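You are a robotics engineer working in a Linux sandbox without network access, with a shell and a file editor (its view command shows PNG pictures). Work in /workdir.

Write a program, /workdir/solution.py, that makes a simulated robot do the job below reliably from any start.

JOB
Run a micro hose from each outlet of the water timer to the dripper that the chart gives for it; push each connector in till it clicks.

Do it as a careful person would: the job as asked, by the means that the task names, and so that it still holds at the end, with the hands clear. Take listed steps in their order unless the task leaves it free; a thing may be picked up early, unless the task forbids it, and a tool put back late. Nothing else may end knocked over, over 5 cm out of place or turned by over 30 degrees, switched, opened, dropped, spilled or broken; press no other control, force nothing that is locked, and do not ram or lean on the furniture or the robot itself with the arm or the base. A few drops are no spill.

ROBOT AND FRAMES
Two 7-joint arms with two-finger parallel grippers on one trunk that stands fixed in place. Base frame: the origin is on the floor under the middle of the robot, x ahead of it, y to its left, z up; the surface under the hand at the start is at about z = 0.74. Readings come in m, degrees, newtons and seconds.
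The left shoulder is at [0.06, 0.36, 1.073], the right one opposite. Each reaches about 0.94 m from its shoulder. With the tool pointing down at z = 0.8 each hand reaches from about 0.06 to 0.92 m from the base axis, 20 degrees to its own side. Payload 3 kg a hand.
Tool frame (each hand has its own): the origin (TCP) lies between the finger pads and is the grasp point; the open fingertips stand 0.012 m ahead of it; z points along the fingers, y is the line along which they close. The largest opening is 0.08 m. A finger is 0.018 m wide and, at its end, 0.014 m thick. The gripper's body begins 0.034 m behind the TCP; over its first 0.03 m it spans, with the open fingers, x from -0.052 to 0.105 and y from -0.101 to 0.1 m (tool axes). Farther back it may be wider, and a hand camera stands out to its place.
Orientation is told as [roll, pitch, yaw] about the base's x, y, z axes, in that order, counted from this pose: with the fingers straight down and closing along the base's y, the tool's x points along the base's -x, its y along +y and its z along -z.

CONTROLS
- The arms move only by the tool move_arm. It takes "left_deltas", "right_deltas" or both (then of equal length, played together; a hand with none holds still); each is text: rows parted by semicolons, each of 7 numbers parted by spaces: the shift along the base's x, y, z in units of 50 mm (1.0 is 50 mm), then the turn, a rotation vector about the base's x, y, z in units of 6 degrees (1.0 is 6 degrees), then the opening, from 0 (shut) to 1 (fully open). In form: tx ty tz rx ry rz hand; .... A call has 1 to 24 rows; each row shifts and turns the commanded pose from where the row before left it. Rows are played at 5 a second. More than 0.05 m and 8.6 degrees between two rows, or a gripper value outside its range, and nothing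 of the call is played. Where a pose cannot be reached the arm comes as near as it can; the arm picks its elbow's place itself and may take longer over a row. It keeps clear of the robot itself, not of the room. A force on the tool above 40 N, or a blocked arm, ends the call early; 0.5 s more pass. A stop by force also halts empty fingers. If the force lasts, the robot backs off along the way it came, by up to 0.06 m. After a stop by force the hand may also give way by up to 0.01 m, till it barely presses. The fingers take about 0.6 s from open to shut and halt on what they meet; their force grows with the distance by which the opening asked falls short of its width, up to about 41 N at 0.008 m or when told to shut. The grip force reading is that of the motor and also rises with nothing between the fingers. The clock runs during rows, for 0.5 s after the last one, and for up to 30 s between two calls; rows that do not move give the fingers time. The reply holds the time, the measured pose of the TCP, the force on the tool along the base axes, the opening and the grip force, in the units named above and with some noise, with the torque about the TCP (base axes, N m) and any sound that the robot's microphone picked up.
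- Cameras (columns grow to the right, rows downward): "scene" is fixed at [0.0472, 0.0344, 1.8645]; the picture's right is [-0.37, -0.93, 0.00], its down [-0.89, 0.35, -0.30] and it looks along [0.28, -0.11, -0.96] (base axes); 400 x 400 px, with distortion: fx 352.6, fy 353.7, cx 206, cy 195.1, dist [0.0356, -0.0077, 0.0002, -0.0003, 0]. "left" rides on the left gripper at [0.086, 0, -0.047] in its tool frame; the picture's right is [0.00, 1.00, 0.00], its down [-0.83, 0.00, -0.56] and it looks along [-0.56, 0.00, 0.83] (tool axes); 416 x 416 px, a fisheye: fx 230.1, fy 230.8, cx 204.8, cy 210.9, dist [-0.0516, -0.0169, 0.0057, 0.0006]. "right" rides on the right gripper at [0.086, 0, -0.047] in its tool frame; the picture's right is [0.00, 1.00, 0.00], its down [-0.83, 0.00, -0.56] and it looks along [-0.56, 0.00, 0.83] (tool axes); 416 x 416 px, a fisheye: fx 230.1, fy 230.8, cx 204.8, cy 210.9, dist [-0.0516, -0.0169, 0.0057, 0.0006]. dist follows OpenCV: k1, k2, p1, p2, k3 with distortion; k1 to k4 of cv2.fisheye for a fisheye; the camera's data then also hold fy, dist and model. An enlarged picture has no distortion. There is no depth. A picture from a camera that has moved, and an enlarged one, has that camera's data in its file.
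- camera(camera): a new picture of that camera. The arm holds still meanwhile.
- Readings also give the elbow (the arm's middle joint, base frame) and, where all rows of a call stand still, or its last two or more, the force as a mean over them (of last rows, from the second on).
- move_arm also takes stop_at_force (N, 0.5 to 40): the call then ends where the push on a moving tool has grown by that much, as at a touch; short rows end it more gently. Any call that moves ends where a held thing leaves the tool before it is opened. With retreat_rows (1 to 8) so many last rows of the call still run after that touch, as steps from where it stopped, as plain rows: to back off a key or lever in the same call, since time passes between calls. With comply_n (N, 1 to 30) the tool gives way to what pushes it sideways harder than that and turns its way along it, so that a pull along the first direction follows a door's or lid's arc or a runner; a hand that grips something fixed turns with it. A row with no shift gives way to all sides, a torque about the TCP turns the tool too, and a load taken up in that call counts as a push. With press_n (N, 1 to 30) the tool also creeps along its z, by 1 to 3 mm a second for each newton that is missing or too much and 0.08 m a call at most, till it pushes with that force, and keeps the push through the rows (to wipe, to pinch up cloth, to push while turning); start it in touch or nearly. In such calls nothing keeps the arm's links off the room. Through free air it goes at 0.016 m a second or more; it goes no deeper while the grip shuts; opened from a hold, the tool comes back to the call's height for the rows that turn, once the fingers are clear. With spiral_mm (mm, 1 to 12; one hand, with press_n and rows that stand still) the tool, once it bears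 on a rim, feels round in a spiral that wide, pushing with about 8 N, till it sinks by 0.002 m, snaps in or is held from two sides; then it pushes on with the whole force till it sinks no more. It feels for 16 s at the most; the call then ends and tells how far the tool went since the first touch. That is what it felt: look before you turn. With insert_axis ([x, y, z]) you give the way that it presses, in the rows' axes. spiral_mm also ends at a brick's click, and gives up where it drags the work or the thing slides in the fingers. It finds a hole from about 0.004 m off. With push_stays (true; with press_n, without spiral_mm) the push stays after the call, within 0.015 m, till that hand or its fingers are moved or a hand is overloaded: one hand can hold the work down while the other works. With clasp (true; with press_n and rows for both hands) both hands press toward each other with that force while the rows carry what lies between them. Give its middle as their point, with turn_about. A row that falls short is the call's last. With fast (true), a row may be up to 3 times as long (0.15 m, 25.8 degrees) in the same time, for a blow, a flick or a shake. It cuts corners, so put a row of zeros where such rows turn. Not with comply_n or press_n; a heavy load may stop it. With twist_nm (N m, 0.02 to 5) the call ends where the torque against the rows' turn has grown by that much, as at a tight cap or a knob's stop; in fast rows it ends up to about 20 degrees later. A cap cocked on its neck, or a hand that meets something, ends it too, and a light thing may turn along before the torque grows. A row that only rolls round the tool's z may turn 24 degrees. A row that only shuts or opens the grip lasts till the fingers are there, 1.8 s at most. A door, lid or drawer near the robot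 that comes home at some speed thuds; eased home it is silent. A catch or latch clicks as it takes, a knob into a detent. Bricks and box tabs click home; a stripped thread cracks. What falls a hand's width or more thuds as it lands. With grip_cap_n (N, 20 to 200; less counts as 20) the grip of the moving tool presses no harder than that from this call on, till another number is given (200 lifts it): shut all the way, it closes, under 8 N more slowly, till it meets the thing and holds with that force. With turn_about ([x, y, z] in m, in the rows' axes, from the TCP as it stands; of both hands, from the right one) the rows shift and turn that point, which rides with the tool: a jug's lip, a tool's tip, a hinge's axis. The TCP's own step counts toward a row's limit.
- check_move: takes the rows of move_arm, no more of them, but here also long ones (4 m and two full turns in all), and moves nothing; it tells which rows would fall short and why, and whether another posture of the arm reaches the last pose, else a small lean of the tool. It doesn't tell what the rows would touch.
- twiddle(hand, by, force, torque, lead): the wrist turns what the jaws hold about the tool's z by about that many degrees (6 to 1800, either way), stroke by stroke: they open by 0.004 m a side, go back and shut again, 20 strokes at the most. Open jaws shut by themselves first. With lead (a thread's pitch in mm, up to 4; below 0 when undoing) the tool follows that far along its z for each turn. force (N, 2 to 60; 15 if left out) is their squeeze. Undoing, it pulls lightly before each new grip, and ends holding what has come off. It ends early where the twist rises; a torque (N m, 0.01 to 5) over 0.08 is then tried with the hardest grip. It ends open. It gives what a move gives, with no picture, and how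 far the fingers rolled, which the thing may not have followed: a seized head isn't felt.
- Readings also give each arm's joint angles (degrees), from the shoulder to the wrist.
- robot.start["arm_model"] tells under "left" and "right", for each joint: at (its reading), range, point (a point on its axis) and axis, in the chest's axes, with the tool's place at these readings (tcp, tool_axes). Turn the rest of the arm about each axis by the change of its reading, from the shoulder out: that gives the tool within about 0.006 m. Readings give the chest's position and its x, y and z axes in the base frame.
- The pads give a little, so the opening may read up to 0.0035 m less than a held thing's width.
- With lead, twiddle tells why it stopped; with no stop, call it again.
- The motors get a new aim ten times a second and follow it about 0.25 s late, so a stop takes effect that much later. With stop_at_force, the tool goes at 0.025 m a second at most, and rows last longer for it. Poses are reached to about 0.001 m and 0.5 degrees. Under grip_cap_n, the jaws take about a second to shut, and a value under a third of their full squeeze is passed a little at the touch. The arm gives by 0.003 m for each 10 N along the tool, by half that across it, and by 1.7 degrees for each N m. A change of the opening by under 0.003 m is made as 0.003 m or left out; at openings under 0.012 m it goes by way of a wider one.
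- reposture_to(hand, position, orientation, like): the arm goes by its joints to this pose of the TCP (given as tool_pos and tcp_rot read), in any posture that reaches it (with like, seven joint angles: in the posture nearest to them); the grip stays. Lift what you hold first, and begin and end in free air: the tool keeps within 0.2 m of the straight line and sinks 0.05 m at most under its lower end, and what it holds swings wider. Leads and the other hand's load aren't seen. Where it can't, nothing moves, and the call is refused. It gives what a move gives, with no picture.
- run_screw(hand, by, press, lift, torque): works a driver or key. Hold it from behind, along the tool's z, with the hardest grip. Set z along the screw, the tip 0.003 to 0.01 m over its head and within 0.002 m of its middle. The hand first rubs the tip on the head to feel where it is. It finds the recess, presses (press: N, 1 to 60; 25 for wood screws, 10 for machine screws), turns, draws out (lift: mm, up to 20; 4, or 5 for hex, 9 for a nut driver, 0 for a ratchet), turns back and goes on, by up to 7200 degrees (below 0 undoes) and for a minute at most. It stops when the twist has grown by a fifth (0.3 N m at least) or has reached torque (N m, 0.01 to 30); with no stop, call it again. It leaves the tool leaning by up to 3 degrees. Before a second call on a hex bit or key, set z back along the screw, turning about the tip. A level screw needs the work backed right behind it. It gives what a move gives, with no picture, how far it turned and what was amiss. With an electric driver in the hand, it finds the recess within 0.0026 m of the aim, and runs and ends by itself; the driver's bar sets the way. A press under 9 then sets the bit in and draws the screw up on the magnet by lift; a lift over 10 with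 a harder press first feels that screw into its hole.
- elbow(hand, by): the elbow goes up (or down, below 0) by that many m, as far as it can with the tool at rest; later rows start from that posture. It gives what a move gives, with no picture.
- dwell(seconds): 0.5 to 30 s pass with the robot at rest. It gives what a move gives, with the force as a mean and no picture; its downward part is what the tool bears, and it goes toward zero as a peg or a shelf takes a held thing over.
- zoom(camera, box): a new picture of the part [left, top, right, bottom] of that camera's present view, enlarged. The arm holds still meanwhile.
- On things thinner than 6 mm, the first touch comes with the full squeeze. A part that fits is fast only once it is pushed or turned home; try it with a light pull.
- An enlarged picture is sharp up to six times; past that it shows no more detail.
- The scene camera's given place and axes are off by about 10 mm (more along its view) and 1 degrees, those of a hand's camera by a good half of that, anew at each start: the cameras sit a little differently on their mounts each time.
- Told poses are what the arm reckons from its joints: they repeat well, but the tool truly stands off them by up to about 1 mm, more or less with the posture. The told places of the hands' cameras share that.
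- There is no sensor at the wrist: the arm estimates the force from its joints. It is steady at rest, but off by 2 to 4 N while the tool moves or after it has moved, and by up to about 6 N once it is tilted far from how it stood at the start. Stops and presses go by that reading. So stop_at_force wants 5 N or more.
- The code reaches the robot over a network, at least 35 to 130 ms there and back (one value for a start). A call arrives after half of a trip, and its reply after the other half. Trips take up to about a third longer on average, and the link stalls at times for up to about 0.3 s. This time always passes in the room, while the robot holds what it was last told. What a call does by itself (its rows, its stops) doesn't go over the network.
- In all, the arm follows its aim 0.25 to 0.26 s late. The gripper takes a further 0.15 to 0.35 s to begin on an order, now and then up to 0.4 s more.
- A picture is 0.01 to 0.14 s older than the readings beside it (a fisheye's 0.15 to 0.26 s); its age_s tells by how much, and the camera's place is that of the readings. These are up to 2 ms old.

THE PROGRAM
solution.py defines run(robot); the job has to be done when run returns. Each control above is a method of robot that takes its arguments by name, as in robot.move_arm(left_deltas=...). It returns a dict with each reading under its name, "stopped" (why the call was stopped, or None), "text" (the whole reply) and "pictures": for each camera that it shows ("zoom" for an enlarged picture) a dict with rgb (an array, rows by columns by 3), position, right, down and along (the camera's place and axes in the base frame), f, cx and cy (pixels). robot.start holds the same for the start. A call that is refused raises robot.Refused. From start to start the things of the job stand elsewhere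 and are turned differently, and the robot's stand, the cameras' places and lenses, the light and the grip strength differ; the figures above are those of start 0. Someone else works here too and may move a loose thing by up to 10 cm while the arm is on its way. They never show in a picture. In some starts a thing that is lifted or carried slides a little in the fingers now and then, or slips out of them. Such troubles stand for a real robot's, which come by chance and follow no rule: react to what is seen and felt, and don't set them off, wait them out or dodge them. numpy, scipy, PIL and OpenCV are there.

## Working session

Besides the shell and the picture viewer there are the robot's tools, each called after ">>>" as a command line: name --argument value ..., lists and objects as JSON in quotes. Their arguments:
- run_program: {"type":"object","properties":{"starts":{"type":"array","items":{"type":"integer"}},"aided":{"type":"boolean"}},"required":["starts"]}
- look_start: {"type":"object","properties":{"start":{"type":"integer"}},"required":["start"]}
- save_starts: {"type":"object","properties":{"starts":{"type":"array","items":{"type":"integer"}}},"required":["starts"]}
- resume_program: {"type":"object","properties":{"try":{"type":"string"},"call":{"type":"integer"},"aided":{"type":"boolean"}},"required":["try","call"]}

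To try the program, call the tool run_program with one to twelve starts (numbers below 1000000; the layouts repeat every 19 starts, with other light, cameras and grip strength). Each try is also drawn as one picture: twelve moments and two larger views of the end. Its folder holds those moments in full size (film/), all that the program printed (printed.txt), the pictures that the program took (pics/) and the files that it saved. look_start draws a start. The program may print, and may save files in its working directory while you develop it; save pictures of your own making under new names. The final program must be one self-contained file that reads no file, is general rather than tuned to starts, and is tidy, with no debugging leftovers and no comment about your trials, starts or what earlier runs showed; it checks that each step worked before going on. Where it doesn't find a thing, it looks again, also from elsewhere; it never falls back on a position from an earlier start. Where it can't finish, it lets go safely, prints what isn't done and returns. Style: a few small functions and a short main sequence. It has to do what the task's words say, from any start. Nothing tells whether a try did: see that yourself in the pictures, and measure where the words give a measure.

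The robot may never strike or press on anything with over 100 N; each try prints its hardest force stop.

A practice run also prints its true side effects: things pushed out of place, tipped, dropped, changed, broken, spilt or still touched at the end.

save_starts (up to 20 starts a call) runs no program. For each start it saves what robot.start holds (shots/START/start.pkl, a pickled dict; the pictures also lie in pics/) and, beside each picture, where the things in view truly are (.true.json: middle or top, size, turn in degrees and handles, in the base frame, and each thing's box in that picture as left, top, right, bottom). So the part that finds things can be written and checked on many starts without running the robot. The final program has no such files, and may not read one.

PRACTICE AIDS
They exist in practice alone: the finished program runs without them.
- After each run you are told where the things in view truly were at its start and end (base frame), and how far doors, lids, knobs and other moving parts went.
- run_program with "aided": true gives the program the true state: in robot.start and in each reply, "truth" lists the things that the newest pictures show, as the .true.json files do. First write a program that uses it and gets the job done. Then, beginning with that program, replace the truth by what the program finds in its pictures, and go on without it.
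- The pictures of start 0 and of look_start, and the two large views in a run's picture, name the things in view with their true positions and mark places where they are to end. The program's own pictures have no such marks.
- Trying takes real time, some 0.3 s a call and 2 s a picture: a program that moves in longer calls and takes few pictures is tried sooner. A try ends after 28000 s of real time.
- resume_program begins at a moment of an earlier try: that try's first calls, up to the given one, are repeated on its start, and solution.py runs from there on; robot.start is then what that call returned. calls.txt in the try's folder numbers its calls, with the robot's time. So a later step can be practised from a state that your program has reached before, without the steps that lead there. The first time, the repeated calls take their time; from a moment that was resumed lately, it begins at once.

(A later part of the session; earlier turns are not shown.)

```bash
cd /workdir && cat src/i_job.py src/x_dev.py e7.py ed.py lg.sh sec.sh mk.sh
```

```text
# ---------------------------------------------------------------- the job
def seat(socket):
    """A connector as it sits in the socket."""
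    return Connector(socket, -UP)


def tie(scene, connector, socket):
    """The line of a hose from the connector to the socket, and how well the pictures bear it out."""
    return scene.trace(connector, seat(socket)) if dist(connector.front, socket) < HOSE + 0.03 else (None, -1)


def bother(arm, scene, connector):
    """How hard it is to take a connector where it lies; from 1 on it cannot be done."""
    pose = grip_pose(arm, scene.bench, connector)
    return 8 * clutter(scene, pose, BARREL_R) + (not fits(scene.bench, pose)) + 4 * (not arm.reaches(pose))


def loose_end(arm, scene, plugged):
    """The handiest end of a hose that is not plugged in anywhere, and that hose's line.

    Hoses that lie close before the other arm's shoulder come first, since that arm cannot take them.
    """
    def cost(c):
        crosswise = arm.side * scene.bench.local(c.front)[1] < 0.15
        backward = arm.side * c.way[1] < -0.5
        log('end', scene.bench.local(c.front), c.way, '%.2f' % bother(arm, scene, c))  # dev
        return max(bother(arm, scene, c), 0.3) + 0.6 * crosswise * np.sign(c.front[0] - 0.335) + 3 * backward + c.front[0]

    for connector in sorted(scene.loose_connectors(), key=cost):
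        line, score = scene.trace(connector)
        log('traced', scene.bench.local(connector.front), scene.bench.local(line[-1]), '%.2f' % score)  # dev
        if score > 0.45 and all(tie(scene, connector, socket)[1] < score - 0.1 for socket in plugged):
            return connector, line
    raise Trouble("no loose hose is in view")


def tail_end(arm, scene, source, others):
    """The free end of the hose that is plugged into the source, and that hose's line."""
    ties = [(c, *tie(scene, c, source)) for c in scene.loose_connectors()]
    log('ties', *['%s %.2f' % (scene.bench.local(c.front), s) for c, _, s in ties if s > -1])  # dev
    for connector, line, score in sorted(ties, key=lambda t: -t[2]):
        if score > 0.2 and all(tie(scene, connector, other)[1] < score for other in others):
            return connector, line
    raise Trouble("the free end of a hose is not in view")


def fetch(arm, scene, connector, line, anchor, radii):
    """Grip the connector. One that lies badly is laid out at a distance from the anchor, for the next attempt."""
    try:
        if bother(arm, scene, connector) >= 1:
            raise Blocked("there is no room to take the connector")
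        take(arm, scene.bench, connector)
    except Blocked:
        log('blocked', sys.exc_info()[1])  # dev
        lay_out(arm, scene, connector, line, clear_place(arm, scene, anchor, radii, connector.front))
        raise


def plug(arm, bench, held, socket):
    """Plug the held connector into the socket, trying other headings of the hand and postures of the arm."""
    before = arm.pose
    for like in (ELBOW_IN, ELBOW_OUT, None):
        for yaw in bench.yaw + arm.side * np.array([0, 12, 24]):
            if hover(arm, plug_pose(held, socket, yaw)):
                held = follow_held(arm, held)
                if push_in(arm, held, plug_pose(held, socket, yaw)):
                    return let_go(arm)
        arm.must(before, step=0.02)
        if like:
            arm.reposture(before, like)
    raise Trouble("the connector did not click")


def deliver(arm, bench, way, socket):
    """Carry the gripped connector along the way and plug it into the socket; if that fails, put it back."""
    home = arm.pose
    try:
        held = measure_held(arm)
        arm.must(*way, step=0.025)
        plug(arm, bench, held, socket)
    except Trouble:
        if holds(arm):
            arm.rise(0.95)
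            arm.move((at_height(home[0], 0.95), *home[1:]), raised(home, 0.025), step=0.025)
            arm.move(raised(home, 0.003), step=0.008, stop_at_force=10)
        raise
    peek('plugged')  # dev


def plug_first_end(arm, bench, socket, plugged):
    """Let a loose hose hang from the hand, trail its far end onto the table beside the timer and plug the held end in."""
    scene = look_over(arm, bench)
    connector, line = loose_end(arm, scene, plugged)
    fetch(arm, scene, connector, line, line[-1], [0.37, 0.41, 0.45, 0.5])
    position, yaw, _ = arm.pose
    back, left, _ = bench.local(position)
    trail = towards(bench.yaw + arm.side * (155 - 270 * abs(bench.local(socket)[1])))
    out = bench.yaw + 30 * arm.side
    over = socket + 0.27 * trail - 0.05 * towards(out)
    deliver(arm, bench, [(at_height(position, 0.95), yaw, -30), (bench.point(max(back, -0.14), left, 1.15), yaw, 0),
                         (at_height(over, 1.15), out, 0), (at_height(over, 1.06), out, 0),
                         (at_height(socket + 0.06 * trail, 0.93), bench.yaw, 20)], socket)


def plug_second_end(arm, bench, source, socket, others):
    """Plug the free end of the hose that comes from the source into the socket."""
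    scene = look_over(arm, bench)
    connector, line = tail_end(arm, scene, source, others)
    fetch(arm, scene, connector, line, source, [0.26])
    position, yaw, _ = arm.pose
    inward = at_height(source + 0.18 * unit(at_height(position - source, 0)), 0.99)
    before = at_height(source - 0.15 * towards(bench.yaw), 1.0)
    deliver(arm, bench, [(inward, yaw, -10), (before, bench.yaw, 0),
                         (at_height(socket - 0.06 * towards(bench.yaw), 0.92), bench.yaw, 20)], socket)


def insist(step, arm, *arguments):
    """Repeat a step till it has worked, and get the arm out of the way; returns whether it worked."""
    for _ in range(10):
        try:
            step(arm, *arguments)
            return True
        except Trouble as trouble:
            print(SECTION[0], end=' ')  # dev
            print(f"{arm.hand} hand: {trouble}")
            log('TROUBLE', trouble); peek('trouble')  # dev
            arm.grip(GRIP_OPEN)
        finally:
            arm.park()
    return False


def connect(arms, bench, chart):
    """Plug a hose into each dripper, then its other end into its outlet; returns the outlets left open."""
    waiting = []
    for k in (0, 5, 1, 4, 2, 3):
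        section('D%d' % k)  # dev
        if insist(plug_first_end, arms[k > 2], bench, bench.drippers[k], bench.drippers[waiting]):
            waiting.append(k)
    for k in [k for k in (2, 3, 1, 4, 0, 5) if k in waiting]:
        section('O%d' % k)  # dev
        others = bench.drippers[[other for other in waiting if other != k]]
        if insist(plug_second_end, arms[k > 2], bench, bench.drippers[k], bench.outlets[chart.index(k)], others):
            waiting.remove(k)
            bench.done.append(chart.index(k))
    return [outlet + 1 for outlet in range(6) if outlet not in bench.done]


def run(robot):
    readings = dict(robot.start)
    left, right = arms = [Arm(robot, hand, readings) for hand in HANDS]
    left.other, right.other = right, left
    try:
        bench, colours = survey(arms)
        X.update(S=np.vstack([bench.outlets, bench.drippers]), fix={'left': left.fix, 'right': right.fix})  # dev
        chart = read_chart(left, bench, colours)
        log('chart', chart)  # dev
        left.park()
        open_outlets = connect(arms, bench, chart)
        section('end'); peek('end'); look_over(left, bench); left.park()  # dev
        print(f"Not done: no hose runs from outlets {open_outlets}." if open_outlets else "All six hoses are plugged in.")
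    except Trouble as trouble:
        print(f"Not done, no hose is plugged in: {trouble}.")
        for arm in arms:
            arm.park()


import pickle, time, sys
np.set_printoptions(precision=4, suppress=True, linewidth=200)
LOG, PICS = [], []
def log(*a):
    LOG.append(' '.join(str(x) for x in a))
_look = Arm.look
def _look2(self, *a, **k):
    p = _look(self, *a, **k); d = dict(p.data); d.update(fix=self.fix.copy(), tag=self.hand[0]+' %.0f' % self.readings['time_s'], pose=self.frame, hand=self.hand, opening=self.opening); PICS.append(d); p.index = len(PICS)-1
    return p
Arm.look = _look2
_call = Arm.call
NCALL=[0]
def _call2(self, control, **k):
    r = _call(self, control, **k); h = self.hand
    if 'time_s' in r:
        extra = [l for l in r['text'].split('\n') if not l.startswith(('left_', 'right_', 'chest', 'time_s', 'left joints', 'right joints', 'stops so far', 'head pan'))]
        log('   ', control[:4], h[0], r['time_s'], r[h+'_tool_pos'], r[h+'_tcp_rot'], 'F', r[h+'_force'], 'w', r[h+'_grip_width'], 'q', [int(round(v)) for v in r[h+'_joint angles']], extra or '')
    return r
Arm.call = _call2
def scene(robot, box=None):
    r = robot.camera(camera='scene') if box is None else robot.zoom(camera='scene', box=[float(v) for v in box])
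    d = dict(list(r['pictures'].values())[0]); d['tag'] = 'scene'; PICS.append(d)
def dump(**extra):
    pickle.dump(PICS, open('out.pkl', 'wb')); open('log.txt', 'w').write('\n'.join(LOG)+'\n'); pickle.dump(extra, open('extra.pkl', 'wb'))

ROBOT=[]
PEEK=[True]
def peek(tag, b=None):
    if not PEEK[0]: return
    r=ROBOT[0]; d=dict(r.zoom(camera='scene', box=BOX)['pictures']['zoom']); d['tag']='S '+tag; PICS.append(d); log('peek',len(PICS)-1,tag)
BOX=[30.,30.,370.,370.]
ARMS=[]; WATCH=[False]
def watch(arm,bench,tag):
    if not WATCH[0]: return
    o=ARMS[arm.side>0]
    if tag=='over': o.place_camera(bench.point(-0.15,-arm.side*0.3,1.0),arm.side*75,45)
    o.look(); PICS[-1]['tag']+=' '+tag
    if tag=='near': o.park()
SECTION=['']
def section(s): SECTION[0]=s; log('===',s)
X = {}
_run = run
def run(robot):
    ROBOT.append(robot)
    try: _run(robot)
    finally: dump(**X)
def sub(f,a,b,n=1):
    s=open(f).read(); assert s.count(a)>=1,(f,a); open(f,'w').write(s.replace(a,b) if n==0 else s.replace(a,b,n))
def between(f,a,b,new):
    s=open(f).read(); i=s.index(a); j=s.index(b,i) if b else len(s); open(f,'w').write(s[:i]+new+s[j:])
A,B,C,D,E,F,G,H,J=['src/'+n+'.py' for n in 'a_geom b_arm c_sockets d_survey e_chart f_scene g_fit h_hands i_job'.split()]
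# usage: lg.sh RUNDIR_GLOB [width] -> log without plain moves
f=$(ls -d runs/$1)/log.txt
grep -v -E "^    (move|repo).*\] $" $f | sed -E "s/Connector\(front=array\(//; s/\), way=array\(/ /; s/\)\)//; s/the commanded pose.*//; s/  +/ /g" | cut -c1-${2:-230}
# usage: sec.sh RUN SECTION [width] -> one section of the log without plain moves
sh lg.sh $1 ${3:-230} | awk -v s="$2" '/^===/{p=($2==s)} p'
cat src/[a-w]_*.py src/x_dev.py "$@" > solution.py
```

```bash
cd /workdir && cat src/c_sockets.py src/d_survey.py src/e_chart.py
```

```text
# ---------------------------------------------------------------- sockets
def hue_sat_val(rgb):
    return np.moveaxis(cv2.cvtColor(np.ascontiguousarray(rgb, np.float32), cv2.COLOR_RGB2HSV), -1, 0)


def find_timer(picture):
    """Middle and heading (towards the drippers) of the long blue-green body, or None."""
    grid = Grid([0.55, 0, TABLE + 0.033], (0.4, 0.6), 0.002)
    rgb, seen = picture.sample(grid.points)
    hue, sat, val = hue_sat_val(rgb)
    green = seen & (hue > 122) & (hue < 185) & (sat > 0.25) & (val > 0.08)
    green = cv2.morphologyEx(green.astype(np.uint8), cv2.MORPH_CLOSE, np.ones((7, 7), np.uint8))
    for outline in sorted(cv2.findContours(green, cv2.RETR_EXTERNAL, cv2.CHAIN_APPROX_NONE)[0], key=len, reverse=True):
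        corners = grid.point(cv2.boxPoints(cv2.minAreaRect(outline))[:, ::-1])
        short, long = sorted(corners[1:3] - corners[:2], key=np.linalg.norm)
        if 0.045 < np.linalg.norm(short) < 0.11 and 0.28 < np.linalg.norm(long) < 0.44:
            return corners.mean(0), heading(short * np.sign(short[0]))
    return None


def ring_scores(picture, grid, dark_top):
    """For each grid point, how well it is the middle of a dark hole in a light ring: (all round, on average)."""
    rgb, seen = picture.sample(grid.points)
    light = rgb.min(-1)
    n = int(0.007 / grid.step)
    rows, columns = np.mgrid[-n:n + 1, -n:n + 1] * grid.step
    radius, angle = np.hypot(rows, columns), np.arctan2(rows, columns)
    ring, outside = (np.exp(-((radius - r) / 0.0005) ** 2) for r in (0.0041, 0.0062))
    hole = 1 / (1 + np.exp((radius - 0.003) / 0.0002))
    sectors = []
    for a in np.arange(8) * np.pi / 4:
        part = np.exp(6 * np.cos(angle - a))
        on, within, beyond = (cv2.filter2D(light, -1, k * part / (k * part).sum()) for k in (ring, hole, outside))
        sectors.append(on - (np.maximum(within, beyond) if dark_top else within))
    return np.min(sectors, 0) * seen, np.mean(sectors, 0) * seen


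def find_hole(picture, guess, reach, dark_top):
    """Pixel of the socket's hole near the guess, or None."""
    grid = Grid(guess, reach + 0.007, 0.0003)
    if not picture.sample(grid.points[::8, ::8])[1].all():
        return None
    weakest, mean = ring_scores(picture, grid, dark_top)
    weakest = weakest * (dist(grid.points, guess) < reach)
    cell = np.unravel_index(weakest.argmax(), weakest.shape)
    if weakest[cell] < 0.035:
        return None
    near = dist(grid.points, grid.points[cell]) < 0.0015
    weight = np.maximum(mean - 0.7 * mean[near].max(), 0) * near
    return picture.project(grid.point(ndimage.center_of_mass(weight)))


def row_places(row):
    """The six holes of a row (x, y, z, heading of its normal in radians, pitch), from left to right."""
    return row[:3] + np.outer(np.arange(2.5, -3, -1) * row[4], towards(np.degrees(row[3]) + 90))


def find_row(pictures, row, reach, dark_top):
    """Six evenly spaced holes within reach of the guessed row, or None."""
    grid = Grid(row[:3], (reach, reach + 2.8 * row[4]), 0.0005, np.degrees(row[3]))
    score = np.max([ring_scores(p, grid, dark_top)[0] for p in pictures], 0)
    score = np.clip(ndimage.maximum_filter(score, 15), 0, 0.15)[::4, ::4]
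    cells = np.indices(score.shape).astype(float)
    best = (0.4, None)
    for swing, scale in product(np.radians(np.arange(-6, 6.1)), np.arange(0.92, 1.09, 0.02)):
        steps = row_places(np.array([0, 0, 0, swing, scale * row[4] / 4 / grid.step]))[:, :2]
        found = np.sort([ndimage.map_coordinates(score, cells + s[:, None, None], order=0) for s in steps], 0)
        total = ndimage.uniform_filter(found.sum(0) + 3 * found[0], 2)
        cell = np.unravel_index(total.argmax(), total.shape)
        if total[cell] > best[0] and found[1][cell] > 0.02:
            best = total[cell], np.array([*grid.point(4 * np.array(cell)), row[3] + swing, scale * row[4]])
    return best[1]


def sight(picture, rows, reach):
    """Which sockets of the rows (outlets, then drippers) a picture shows, and at which pixels."""
    sockets = np.vstack([row_places(row) for row in rows])
    pixels = [find_hole(picture, s, reach, dark_top=k < 6) for k, s in enumerate(sockets)]
    seen = [k for k, pixel in enumerate(pixels) if pixel is not None]
    return picture, seen, np.reshape([pixels[k] for k in seen], (-1, 2))


def adjust(sightings, rows, fixes):
    """Fit the rows and the hand cameras' offsets, in place, to the sightings; returns the usual miss."""
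    usual = np.array([[TABLE + OUTLET_TOP, OUTLET_PITCH], [TABLE + DRIPPER_TOP, DRIPPER_PITCH]])

    def misses(x):
        for part, values in zip([*rows, *fixes], np.split(x, np.cumsum([len(p) for p in [*rows, *fixes]]))):
            part[:] = values
        sockets = np.vstack([row_places(row) for row in rows])
        return np.vstack([(p.project(sockets[seen]) - pixels) * dist(sockets[seen], p.position)[:, None] / p.focal
                          for p, seen, pixels in sightings]).ravel()

    def errors(x):
        return np.concatenate([misses(x) / 0.0005, *[fix / np.repeat([0.008, 0.015], 3) for fix in fixes],
                               *[(row[2::2] - u) / [0.005, 0.001] for row, u in zip(rows, usual)]])

    fit = least_squares(errors, np.concatenate([*rows, *fixes]), loss="cauchy", x_scale=0.001)
    return np.median(np.abs(misses(fit.x)))


class Bench:
    """The outlets and drippers, and a frame at the outlets' middle: back, left, and the height over the floor."""

    def __init__(self, outlets, drippers):
        self.outlets, self.drippers = outlets, drippers
        self.yaw = heading(outlets[0] - outlets[-1]) - 90
        self.axes = turn(UP, self.yaw)
        self.origin = at_height(outlets.mean(0), 0.0)
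        self.table = outlets[0, 2] - OUTLET_TOP
        self.done = []

    def point(self, back, left, z):
        return self.origin + np.stack(np.broadcast_arrays(back, left, z), -1) @ self.axes.T

    def local(self, points):
        return (points - self.origin) @ self.axes

    def ground(self, points):
        """The height of the fixed things under the points: table, timer, rack, plants and plugged sockets."""
        back, left, _ = np.moveaxis(self.local(points), -1, 0)
        timer = (back > -0.047) & (back < 0.024) & (left > -0.137) & (left < 0.212)
        tabs = (abs(back + 0.011) < 0.016) & (left > -0.162) & (left < 0.237)
        outlets = (abs(back) < 0.012) & (abs(left) < 0.117)
        rack = (back > 0.05) & (abs(left) < 0.31)
        drippers = rack & (back > 0.06) & (abs(left) < 0.24)
        plants = np.hypot(np.maximum(abs(left) - 0.225, 0), np.maximum(0.14 - back, 0)) < 0.046
        labels = (back > 0.15) & (abs(left) < 0.28)
        parts = [back > 0.25, labels, plants, drippers, outlets, timer, tabs | rack]
        heights = [0.45, 0.19, 0.13, DRIPPER_TOP + BARREL, OUTLET_TOP + BARREL * bool(self.done), 0.034, 0.014]
        return self.table + np.select(parts, heights)

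    def free(self, points):
        return points[..., 2] > self.ground(points) + 0.002


def find_outlets(arm):
    """A first guess of the row of outlets, and the pictures that show it."""
    for place in [(0.5, -0.08, 1.08), (0.62, -0.15, 1.12), (0.42, 0.0, 1.1), (0.5, -0.3, 1.12)]:
        arm.move((np.array(place), 0, 0), rest=2)
        timer = find_timer(arm.look())
        if timer is None:
            continue
        middle, yaw = timer
        middle = at_height(middle + 0.014 * towards(yaw) - 0.044 * towards(yaw + 90), TABLE + OUTLET_TOP)
        arm.aim_at(middle, 0.28, yaw, -5)
        pictures = [arm.look(middle + left * towards(yaw + 90), 0.085) for left in (0.07, -0.07)]
        row = find_row(pictures, np.array([*middle, np.radians(yaw), OUTLET_PITCH]), 0.05, dark_top=True)
        if row is not None:
            return row, pictures
    raise Trouble("the timer's outlets are not in view")


def calibrate(arm, outlets, sightings, fixes):
    """Look at the outlets from several sides, so that their places and the camera's offset come out together."""
    for swing, lean, distance in [(0, -5, 0.27), (50, 0, 0.25), (0, 25, 0.2), (-50, 0, 0.22), (0, 0, 0.12), (0, 20, 0.12)]:
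        yaw = np.degrees(outlets[3])
        middle = outlets[:3] + 0.1 * distance * towards(yaw)
        arm.aim_at(middle, distance, yaw + swing * arm.side, lean)
        sightings.append(sight(arm.look(middle, 0.5 * distance), [outlets], 0.017))
        adjust(sightings, [outlets], fixes)


def view_drippers(arm, row, lean):
    """Pictures of the drippers in the middle and on the arm's side."""
    pictures = []
    for pair in row_places(row).reshape(3, 2, 3).mean(1)[::-arm.side][1:]:
        arm.aim_at(pair, 0.3, np.degrees(row[3]), lean)
        pictures.append(arm.look(pair, 0.115))
    return pictures


def survey(arms):
    """Measure the bench and the hand cameras; also gives the drippers' colours."""
    fixes, views = [arm.fix for arm in arms], []
    arms[0].park()
    outlets, pictures = find_outlets(arms[1])
    sightings = [sight(p, [outlets], 0.008) for p in pictures]
    adjust(sightings, [outlets], fixes)
    for lean in (0, -12):
        for arm in arms[::-1]:
            calibrate(arm, outlets, sightings, fixes)
            behind = at_height(outlets[:3] + 0.075 * towards(np.degrees(outlets[3])), TABLE + DRIPPER_TOP)
            guess = np.array([*behind, outlets[3], DRIPPER_PITCH])
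            views += view_drippers(arm, guess, lean)
            arm.park()
        rows = [outlets, find_row(views, guess, 0.05, dark_top=False)]
        if rows[1] is None:
            continue
        for reach in (0.008, 0.004):
            sightings = [sight(p, rows, reach) for p in {*views, *[s[0] for s in sightings]}]
            miss = adjust(sightings, rows, fixes)
        log('survey', miss * 1000, sum(len(s[1]) for s in sightings), *rows, *fixes)  # dev
        if miss < 0.001 and len({k for s in sightings for k in s[1]}) >= 11:
            bench = Bench(*map(row_places, rows))
            return bench, dripper_colours(views, bench.drippers)
    raise Trouble("the sockets could not be measured")


# ---------------------------------------------------------------- chart
def tint(rgb):
    """Colour without brightness and sheen."""
    low, high = rgb.min(-1, keepdims=True), rgb.max(-1, keepdims=True)
    return (rgb - low) / (1.4 * high - low + 0.01)


def chart_colours(picture, bench):
    """The colours of the six dots at the ends of the chart's lines, from outlet 1 down, or None."""
    left, rise = np.meshgrid(np.arange(0.33, -0.33, -0.001), np.arange(0.18, -0.14, -0.001))
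    rgb = picture.sample(bench.point(0.29 + 0.35 * rise, left, TABLE + 0.21 + rise))[0]
    paper = cv2.dilate(cv2.blur(rgb, (3, 3)), np.ones((31, 31), np.uint8)) + 0.02
    colourful = np.ptp(rgb / paper, axis=-1) / ((rgb / paper).max(-1) + 0.02)
    dots = cv2.blur(colourful, (13, 13)) - cv2.blur(colourful, (41, 41))
    grey = cv2.blur(np.log(rgb.mean(-1) + 0.02), (41, 3))
    lines = np.minimum(np.roll(grey, 7, 0), np.roll(grey, -7, 0)) - grey
    lines = np.roll(ndimage.maximum_filter(lines, (5, 1)), 50, 1)
    best = (0.6, None)
    for spacing in np.arange(24, 44, 0.5):
        rows = np.round(spacing * np.arange(6)).astype(int)
        dot, line = (np.sort([np.roll(score, -row, 0) for row in rows], 0) for score in (dots, lines))
        total = dot.sum(0) * (dot[1] > 0.1) * (line[0] > 0.08)
        row, column = np.unravel_index(total[:-rows[-1]].argmax(), total.shape)
        if total[row, column] > best[0]:
            best = total[row, column], cv2.blur(rgb, (5, 5))[row + rows, column]
    return best[1]


def dripper_colours(pictures, drippers):
    """The colour of each dripper's top."""
    rims = drippers[:, None] + 0.008 * np.array([towards(a) for a in range(0, 360, 30)])
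    rgb, seen = (np.concatenate(part, 1) for part in zip(*[p.sample(rims) for p in pictures]))
    return np.array([np.median(c[s], 0) for c, s in zip(rgb, seen)])


def read_chart(arm, bench, colours):
    """For each outlet, the index of its dripper."""
    for left, height in [(0, 1.05), (0.1, 1.08), (-0.1, 1.08), (0, 1.12)]:
        arm.move((bench.point(-0.02, left, height), bench.yaw, 45), rest=2)
        dots = chart_colours(arm.look(bench.point(0.29, left, 1.0), 0.25), bench)
        if dots is not None:
            unlike = dist(tint(dots)[:, None], tint(colours))
            outlets, drippers = linear_sum_assignment(unlike)
            if unlike[outlets, drippers].max() < 0.4:
                return list(drippers)
    raise Trouble("the chart could not be read")
```

```bash
cd /workdir && cat src/f_scene.py src/g_fit.py; cat e9.py; ls runs | tail -12
```

```text
# ---------------------------------------------------------------- hoses and connectors
HOSE_LIKE, BARREL_LIKE, BRASS_LIKE, NOT_WOOD = range(4)
BENDS = np.array(list(product((-1, 0, 1), repeat=3)))
BENDS = np.vstack([0.09 * BENDS, 0.25 * unit(BENDS[BENDS.any(1)])])


def ramp(value, low, high):
    return np.clip((value - low) / (high - low), 0, 1)


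def evidence(picture, bench):
    """Four maps of a whole view: hose, grey barrel, brass, anything but bare wood; nan where the room is hidden."""
    logs = np.log(picture.rgb.astype(np.float32) / 255 + 0.03)
    rgb, seen = picture.sample(Grid(bench.point(-0.13, 0, bench.table), (0.08, 0.5), 0.005, bench.yaw).points)
    red, green, blue = np.moveaxis(logs - np.log(np.median(rgb[seen], 0) + 0.03), -1, 0)
    wide, leaf = np.ones((15, 15), np.uint8), 2 * green - red - blue
    dark = cv2.morphologyEx(logs.max(-1), cv2.MORPH_BLACKHAT, wide)
    cool = cv2.GaussianBlur(blue - red, (0, 0), 0.8)
    pale_ground = ramp(red + dark, -0.6, -0.3)
    on_light = ramp(cv2.GaussianBlur(dark, (0, 0), 0.8), 0.2, 0.8) * np.maximum(pale_ground, ramp(cool, -0.5, -0.2))
    on_brown = ramp(cv2.morphologyEx(cool, cv2.MORPH_TOPHAT, wide), 0.15, 0.5) * ramp(red, -0.5, -0.9) * ramp(cool, -0.1, 0.2)
    hose = np.maximum(on_light, on_brown) * ramp(cv2.GaussianBlur(leaf, (0, 0), 0.8), 0.85, 0.45)
    barrel = ramp(blue - red, 0.15, 0.4) * ramp(blue, -0.4, 0.0) * ramp(leaf, 0.4, 0.2)
    brass = ramp(green - blue, 0.15, 0.4) * ramp(red, -0.7, -0.3)
    other = np.max([ramp(dark, 0.45, 0.75), ramp(blue - red, 0.2, 0.4), brass, ramp(red, -0.8, -1.1)], 0)
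    maps = np.stack([hose, barrel, brass, other])
    x, y = np.meshgrid(*((np.arange(len(logs))[:, None] - picture.middle) / picture.focal).T)
    maps[:, (np.hypot(x, y) > 0.95) | (y > 0.58) | (y > 0.27) & (abs(x) > 0.28)] = np.nan
    return maps


@dataclass
class Connector:
    """A connector: the middle of its barrel's front face, and the way its pin points."""
    front: np.ndarray
    way: np.ndarray

    def at(self, along):
        return self.front + np.multiply.outer(along, self.way)


class Scene:
    """What several whole views, taken from different places, tell about points in space."""

    def __init__(self, pictures, bench):
        self.bench, self.views = bench, [(p, evidence(p, bench)) for p in pictures]

    def shows(self, kind, points):
        """How well all views that see the points agree on that kind of thing there (0..1)."""
        values = np.array([ndimage.map_coordinates(maps[kind], np.moveaxis(p.project(points), -1, 0)[::-1],
                                                   order=1, cval=np.nan) for p, maps in self.views])
        count = np.isfinite(values).sum(0)
        if kind == BRASS_LIKE:
            return np.nan_to_num(values).max(0)
        ranked = np.sort(np.nan_to_num(values, nan=1.0), 0)
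        if kind == NOT_WOOD:
            return ranked[0]
        least = np.where(count > 3, (ranked[0] + ranked[1]) / 2, ranked[0])
        return (least + np.nansum(values, 0) / np.maximum(count, 1)) / 2 * (count > 1)

    def likeness(self, fronts, ways):
        """How much it looks like a connector with its hose, for each front and way."""
        def part(kind, alongs, aside=0.0):
            points = fronts + aside * unit(np.cross(UP, ways)) + np.multiply.outer(alongs, ways)
            return self.shows(kind, points).mean(0)

        barrel = part(BARREL_LIKE, [-0.004, -0.013, -0.022])
        beside = part(BARREL_LIKE, [-0.013], 0.012) + part(BARREL_LIKE, [-0.013], -0.012)
        return barrel * (1 - beside / 2) * (part(BRASS_LIKE, [0.004, 0.007]) + part(HOSE_LIKE, [-0.033, -0.04])) / 2

    def connector_at(self, point):
        """The best fitting connector near the point, and its likeness."""
        ways = unit([towards(a) + slope * UP for a in range(0, 360, 15) for slope in (-0.6, 0, 0.6)])
        fronts, rng = point + 0.013 * ways, np.random.default_rng(0)
        for spread in (1.0, 0.7, 0.4, 0.2):
            best = np.argsort(-self.likeness(fronts, ways))[:6]
            noise = spread * rng.normal(size=(2, 300, 3)) * (np.arange(300) >= 6)[:, None]
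            middles = np.tile(fronts[best] - 0.013 * ways[best], (50, 1)) + 0.003 * noise[0]
            ways = unit(np.tile(ways[best], (50, 1)) + 0.2 * noise[1])
            fronts = middles + 0.013 * ways
        likeness = self.likeness(fronts, ways)
        best = np.argsort(-likeness)[:20]
        return Connector(fronts[best].mean(0), unit(ways[best].mean(0))), likeness.max()

    def loose_connectors(self):
        """The connectors that lie or hang about, outside the sockets."""
        level = Grid(self.bench.point(-0.02, 0, self.bench.table), (0.24, 0.68), 0.005, self.bench.yaw).points
        points = level + np.multiply.outer(np.arange(0.008, 0.09, 0.008), UP)[:, None, None]
        grey = ndimage.uniform_filter(self.shows(BARREL_LIKE, points), (1, 3, 3))
        seeds = points[(grey > 0.35) & (grey == ndimage.maximum_filter(grey, (7, 3, 3)))]
        sockets, found = np.vstack([self.bench.outlets, self.bench.drippers]), []
        for c, likeness in sorted(map(self.connector_at, seeds), key=lambda fit: -fit[1]):
            in_socket = np.linalg.norm((sockets - c.at(-0.013)) / [0.014, 0.014, 0.035], axis=1).min() < 1
            if likeness > 0.5 and not in_socket and all(dist(c.at(-0.013), f.at(-0.013)) > 0.013 for f in found):
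                found.append(c)
        return found

    def trace(self, connector, goal=None, beam=500):
        """Follow the hose from a connector to the goal, or else to wherever it leads: its line, and how well that fits."""
        step = HOSE / 50
        lines, heads, scores = connector.at([-BARREL])[None], -connector.way[None], np.zeros(1)
        for left in np.arange(49, -1, -1) * step:
            ways = unit(heads[:, None] + BENDS)
            points = (lines[:, -1:] + step * ways).reshape(-1, 3)
            totals = (scores[:, None] - 4 * dist(ways, heads[:, None]) ** 2).ravel() + self.shows(HOSE_LIKE, points)
            totals -= 500 * np.maximum(self.bench.table + 0.002 - points[:, 2], 0)
            if goal is not None:
                totals -= 200 * np.maximum(dist(points, goal.at(-BARREL - min(left, 0.015))) - max(left - 0.01, 0.005), 0)
            order = np.argsort(-totals)[:12 * beam]
            cells = np.round(np.hstack([points[order] / 0.003, ways.reshape(-1, 3)[order] / 0.3])).astype(np.int64)
            keep = order[np.sort(np.unique(cells @ 1000 ** np.arange(6), return_index=True)[1])[:beam]]
            lines = np.concatenate([lines[keep // len(BENDS)], points[keep, None]], 1)
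            heads, scores = ways.reshape(-1, 3)[keep], totals[keep]
        if goal is None:
            scores += 10 * self.likeness(lines[:, -1] + BARREL * heads, heads) - 10
        return lines[scores.argmax()], scores.max() / 50


# ---------------------------------------------------------------- a connector from close by
PIN_SHAPE = [(0.0, PIN_R), (0.009, PIN_R), (PIN, 0.0024)]
BARREL_SHAPE = [(0.0, 0.0065), (-0.001, BARREL_R), (-0.022, BARREL_R), (-BARREL, 0.0044)]


def outline(picture, connector, shape):
    """Evenly spread points of a round part that lie on its outline in the picture."""
    side = unit(np.cross(connector.way, connector.front - picture.position))
    angles = np.radians(np.arange(0, 360, 5))
    circle = np.outer(np.cos(angles), side) + np.outer(np.sin(angles), np.cross(connector.way, side))
    points = np.vstack([connector.at(along) + radius * circle for along, radius in shape])
    hull = cv2.convexHull(picture.project(points).astype(np.float32), returnPoints=False)[:, 0]
    points = points[np.append(hull, hull[0])]
    length = np.append(0, np.cumsum(dist(points[1:], points[:-1])))
    return np.stack([np.interp(np.arange(0, length[-1], 0.0006), length, column) for column in points.T], 1)


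def edges(picture, points, reach, brass):
    """Where the part's edge is found across each outline point: normals, pixels, and whether it is distinct."""
    pixels = picture.project(points)
    normals = unit((np.roll(pixels, -1, 0) - np.roll(pixels, 1, 0))[:, ::-1] * [1, -1])
    span = int(reach * picture.focal[0] / dist(points[0], picture.position)) + 7
    across = (pixels[:, None] + np.arange(-span, span + 1)[:, None] * normals[:, None]).astype(np.float32)
    rgb = cv2.remap(cv2.GaussianBlur(picture.rgb.astype(np.float32), (0, 0), 0.8), across[..., 0], across[..., 1],
                    cv2.INTER_LINEAR, borderMode=cv2.BORDER_REPLICATE)
    warm = (rgb[..., 0] + rgb[..., 1]) / 2 if not brass else rgb[..., :2].min(-1)
    warm = (warm - rgb[..., 2]) / (warm + rgb[..., 2] + 20)
    inner, outer = warm[:, 3:-7], warm[:, 7:-3]
    step = (inner - outer) * ramp(inner, 0.3, 0.5) if brass else 2 * (outer - inner) * ramp(inner, 0.15, 0.05)
    rows, best = np.arange(len(points))[:, None], step.argmax(1) + 5
    near = rgb[rows, best[:, None] + np.arange(-4, 5)]
    change = near[:, :1] - near[:, -1:]
    inside = np.clip(((near - near[:, -1:]) * change).sum(-1) / ((change ** 2).sum(-1) + 1e-6), 0, 1).sum(1)
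    return normals, pixels + normals * (best - span + inside - 4.5)[:, None], step.max(1) > 0.14


def covers(picture, points, others):
    hull = picture.project(points).astype(np.float32)
    return np.array([cv2.pointPolygonTest(hull, tuple(p), True) > -3 for p in picture.project(others)])


def matches(picture, c, reach, shown):
    """The connector's visible outline points, whether each is on the pin, and the edges found across them."""
    pin, barrel = outline(picture, c, PIN_SHAPE), outline(picture, c, BARREL_SHAPE)
    points, on_pin = np.vstack([pin, barrel]) - c.front, np.arange(len(pin) + len(barrel)) < len(pin)
    facing = c.way @ (picture.position - c.front) > 0
    visible = np.concatenate([facing | ~covers(picture, barrel, pin), ~covers(picture, pin, barrel)])
    found = map(np.concatenate, zip(edges(picture, pin, reach, brass=True), edges(picture, barrel, reach, brass=False)))
    return [part[visible & (points @ c.way > -shown)] for part in (points, on_pin, *found)]


def fit_outline(pictures, c, reach, shown, swing):
    """Move a connector till its outline lies on the pictures' edges; also gives how well its pin and barrel match."""
    for reach in np.geomspace(reach, 0.0006, 7):
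        found = [matches(picture, c, reach, shown) for picture in pictures]
        _, on_pin, _, _, distinct = map(np.concatenate, zip(*found))

        def misses(x):
            shift, spin = c.front + x[:3], Rotation.from_rotvec(x[3:])
            return np.concatenate([((p.project(shift + spin.apply(points)) - pixels) * normals).sum(1)
                                   * dist(c.front, p.position) / p.focal[0]
                                   for p, (points, _, normals, pixels, _) in zip(pictures, found)])

        def errors(x):
            return np.concatenate([misses(x)[distinct] / (0.2 * reach), x[:3] / 0.004, x[3:] / swing])

        x = least_squares(errors, np.zeros(6), loss="cauchy", x_scale=[0.001] * 3 + [0.05] * 3, max_nfev=8).x
        match = distinct / (1 + (misses(x) / 0.0003) ** 2)
        c = Connector(c.front + x[:3], Rotation.from_rotvec(x[3:]).apply(c.way))
    return c, match[on_pin].mean(), match[~on_pin].mean()


def fit_connector(pictures, guess, reach, shown=BARREL):
    """The best fit from the guess, and from the guess tipped towards and away from the camera."""
    view = unit(pictures[0].position - guess.front)
    starts = [Connector(guess.front, unit(guess.way + tip * view)) for tip in (0, 0.3, -0.3)]
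    return max((fit_outline(pictures, c, reach, shown, 0.2) for c in starts), key=lambda fit: fit[1] + fit[2])

S=np.array([0.49097, 0.07529, 0.80018]); FIX=np.array([0.00548, -0.00077, 0.00149, -0.00696, 0.00928, 0.00197])
def run(robot):
    readings=dict(robot.start); a=Arm(robot,'left',readings); a.opening=0; a.fix[:]=FIX
    def ease(): a.move(raised(a.pose, GIVE*max(a.read('force')[2],0)),step=0.005)
    def ladder(levels=(14,18,22,25,28,30)):
        for f in levels:
            if a.press(f,['0 0 0 0 0 0 0']*5): return f
        return 0
    def rock():
        for tw,tip in [(0,2),(3,4),(-3,0),(3,-3),(0,2),(0,5),(0,0)]:
            if a.press(30,a.rows([(a.pose[0],tw,45+tip)]*4,1,2),turn_about=(a.axes@GRIPPED.at(0.005)).tolist()): return True
    def regrip(depth):
        a.grip(0.021); pose=plug_pose(GRIPPED,S-depth*UP,0); a.move(pose,step=0.005); a.move(pose); a.grip(0)
    rock(); ease()
    for dl,dx,dy in [(0,0,0),(3,0,0),(-3,0,0),(6,0,0),(-6,0,0),(0,3,0),(0,-3,0),(0,0,2),(0,0,0),(1.5,0,0),(-1.5,0,0),(0,5,0)]:
        regrip(PIN); a.move(raised(a.pose,0.02),step=0.004); a.move(raised(a.pose,0.02))
        pic=a.look(GRIPPED.at(0.002),0.019,in_tool=True); h,p,b=fit_connector([pic],GRIPPED,0.006,shown=0.008)
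        lean=45+dl; pose=(S+[dx/1e3,dy/1e3,0]-attitude(0,lean)@GRIPPED.at(PIN),0,lean)
        a.move(raised(pose,0.02)); a.move(raised(pose,0.003),step=0.01); f0=a.read('force')
        a.press(10,spiral_mm=4); s=(pose[0]-a.pose[0])*1e3; rot=a.read('tcp_rot'); f=ladder()
        out='dl %s dx %s dy %s seen %.0f %s | sunk %s rot %s | click %s at %s F %s'%(dl,dx,dy,slant(h),(h.at(PIN)*1e3).round(1),s.round(1),rot,f,((pose[0]-a.pose[0])*1e3).round(1),(a.read('force')-f0).round(0))
        ease()
        if not f:
            regrip(0.005); f=ladder(); out+=' | regrip %s %s'%(f,((pose[0]-a.pose[0])*1e3).round(1))
            if not f: out+=' rock %s'%rock()
            ease()
        print(out)
    dump()
025_start21
026_start21
026_start26
026_start27
026_start28
026_start29
026_start32
026_start33
026_start34
026_start36
026_start37
027_start21
```

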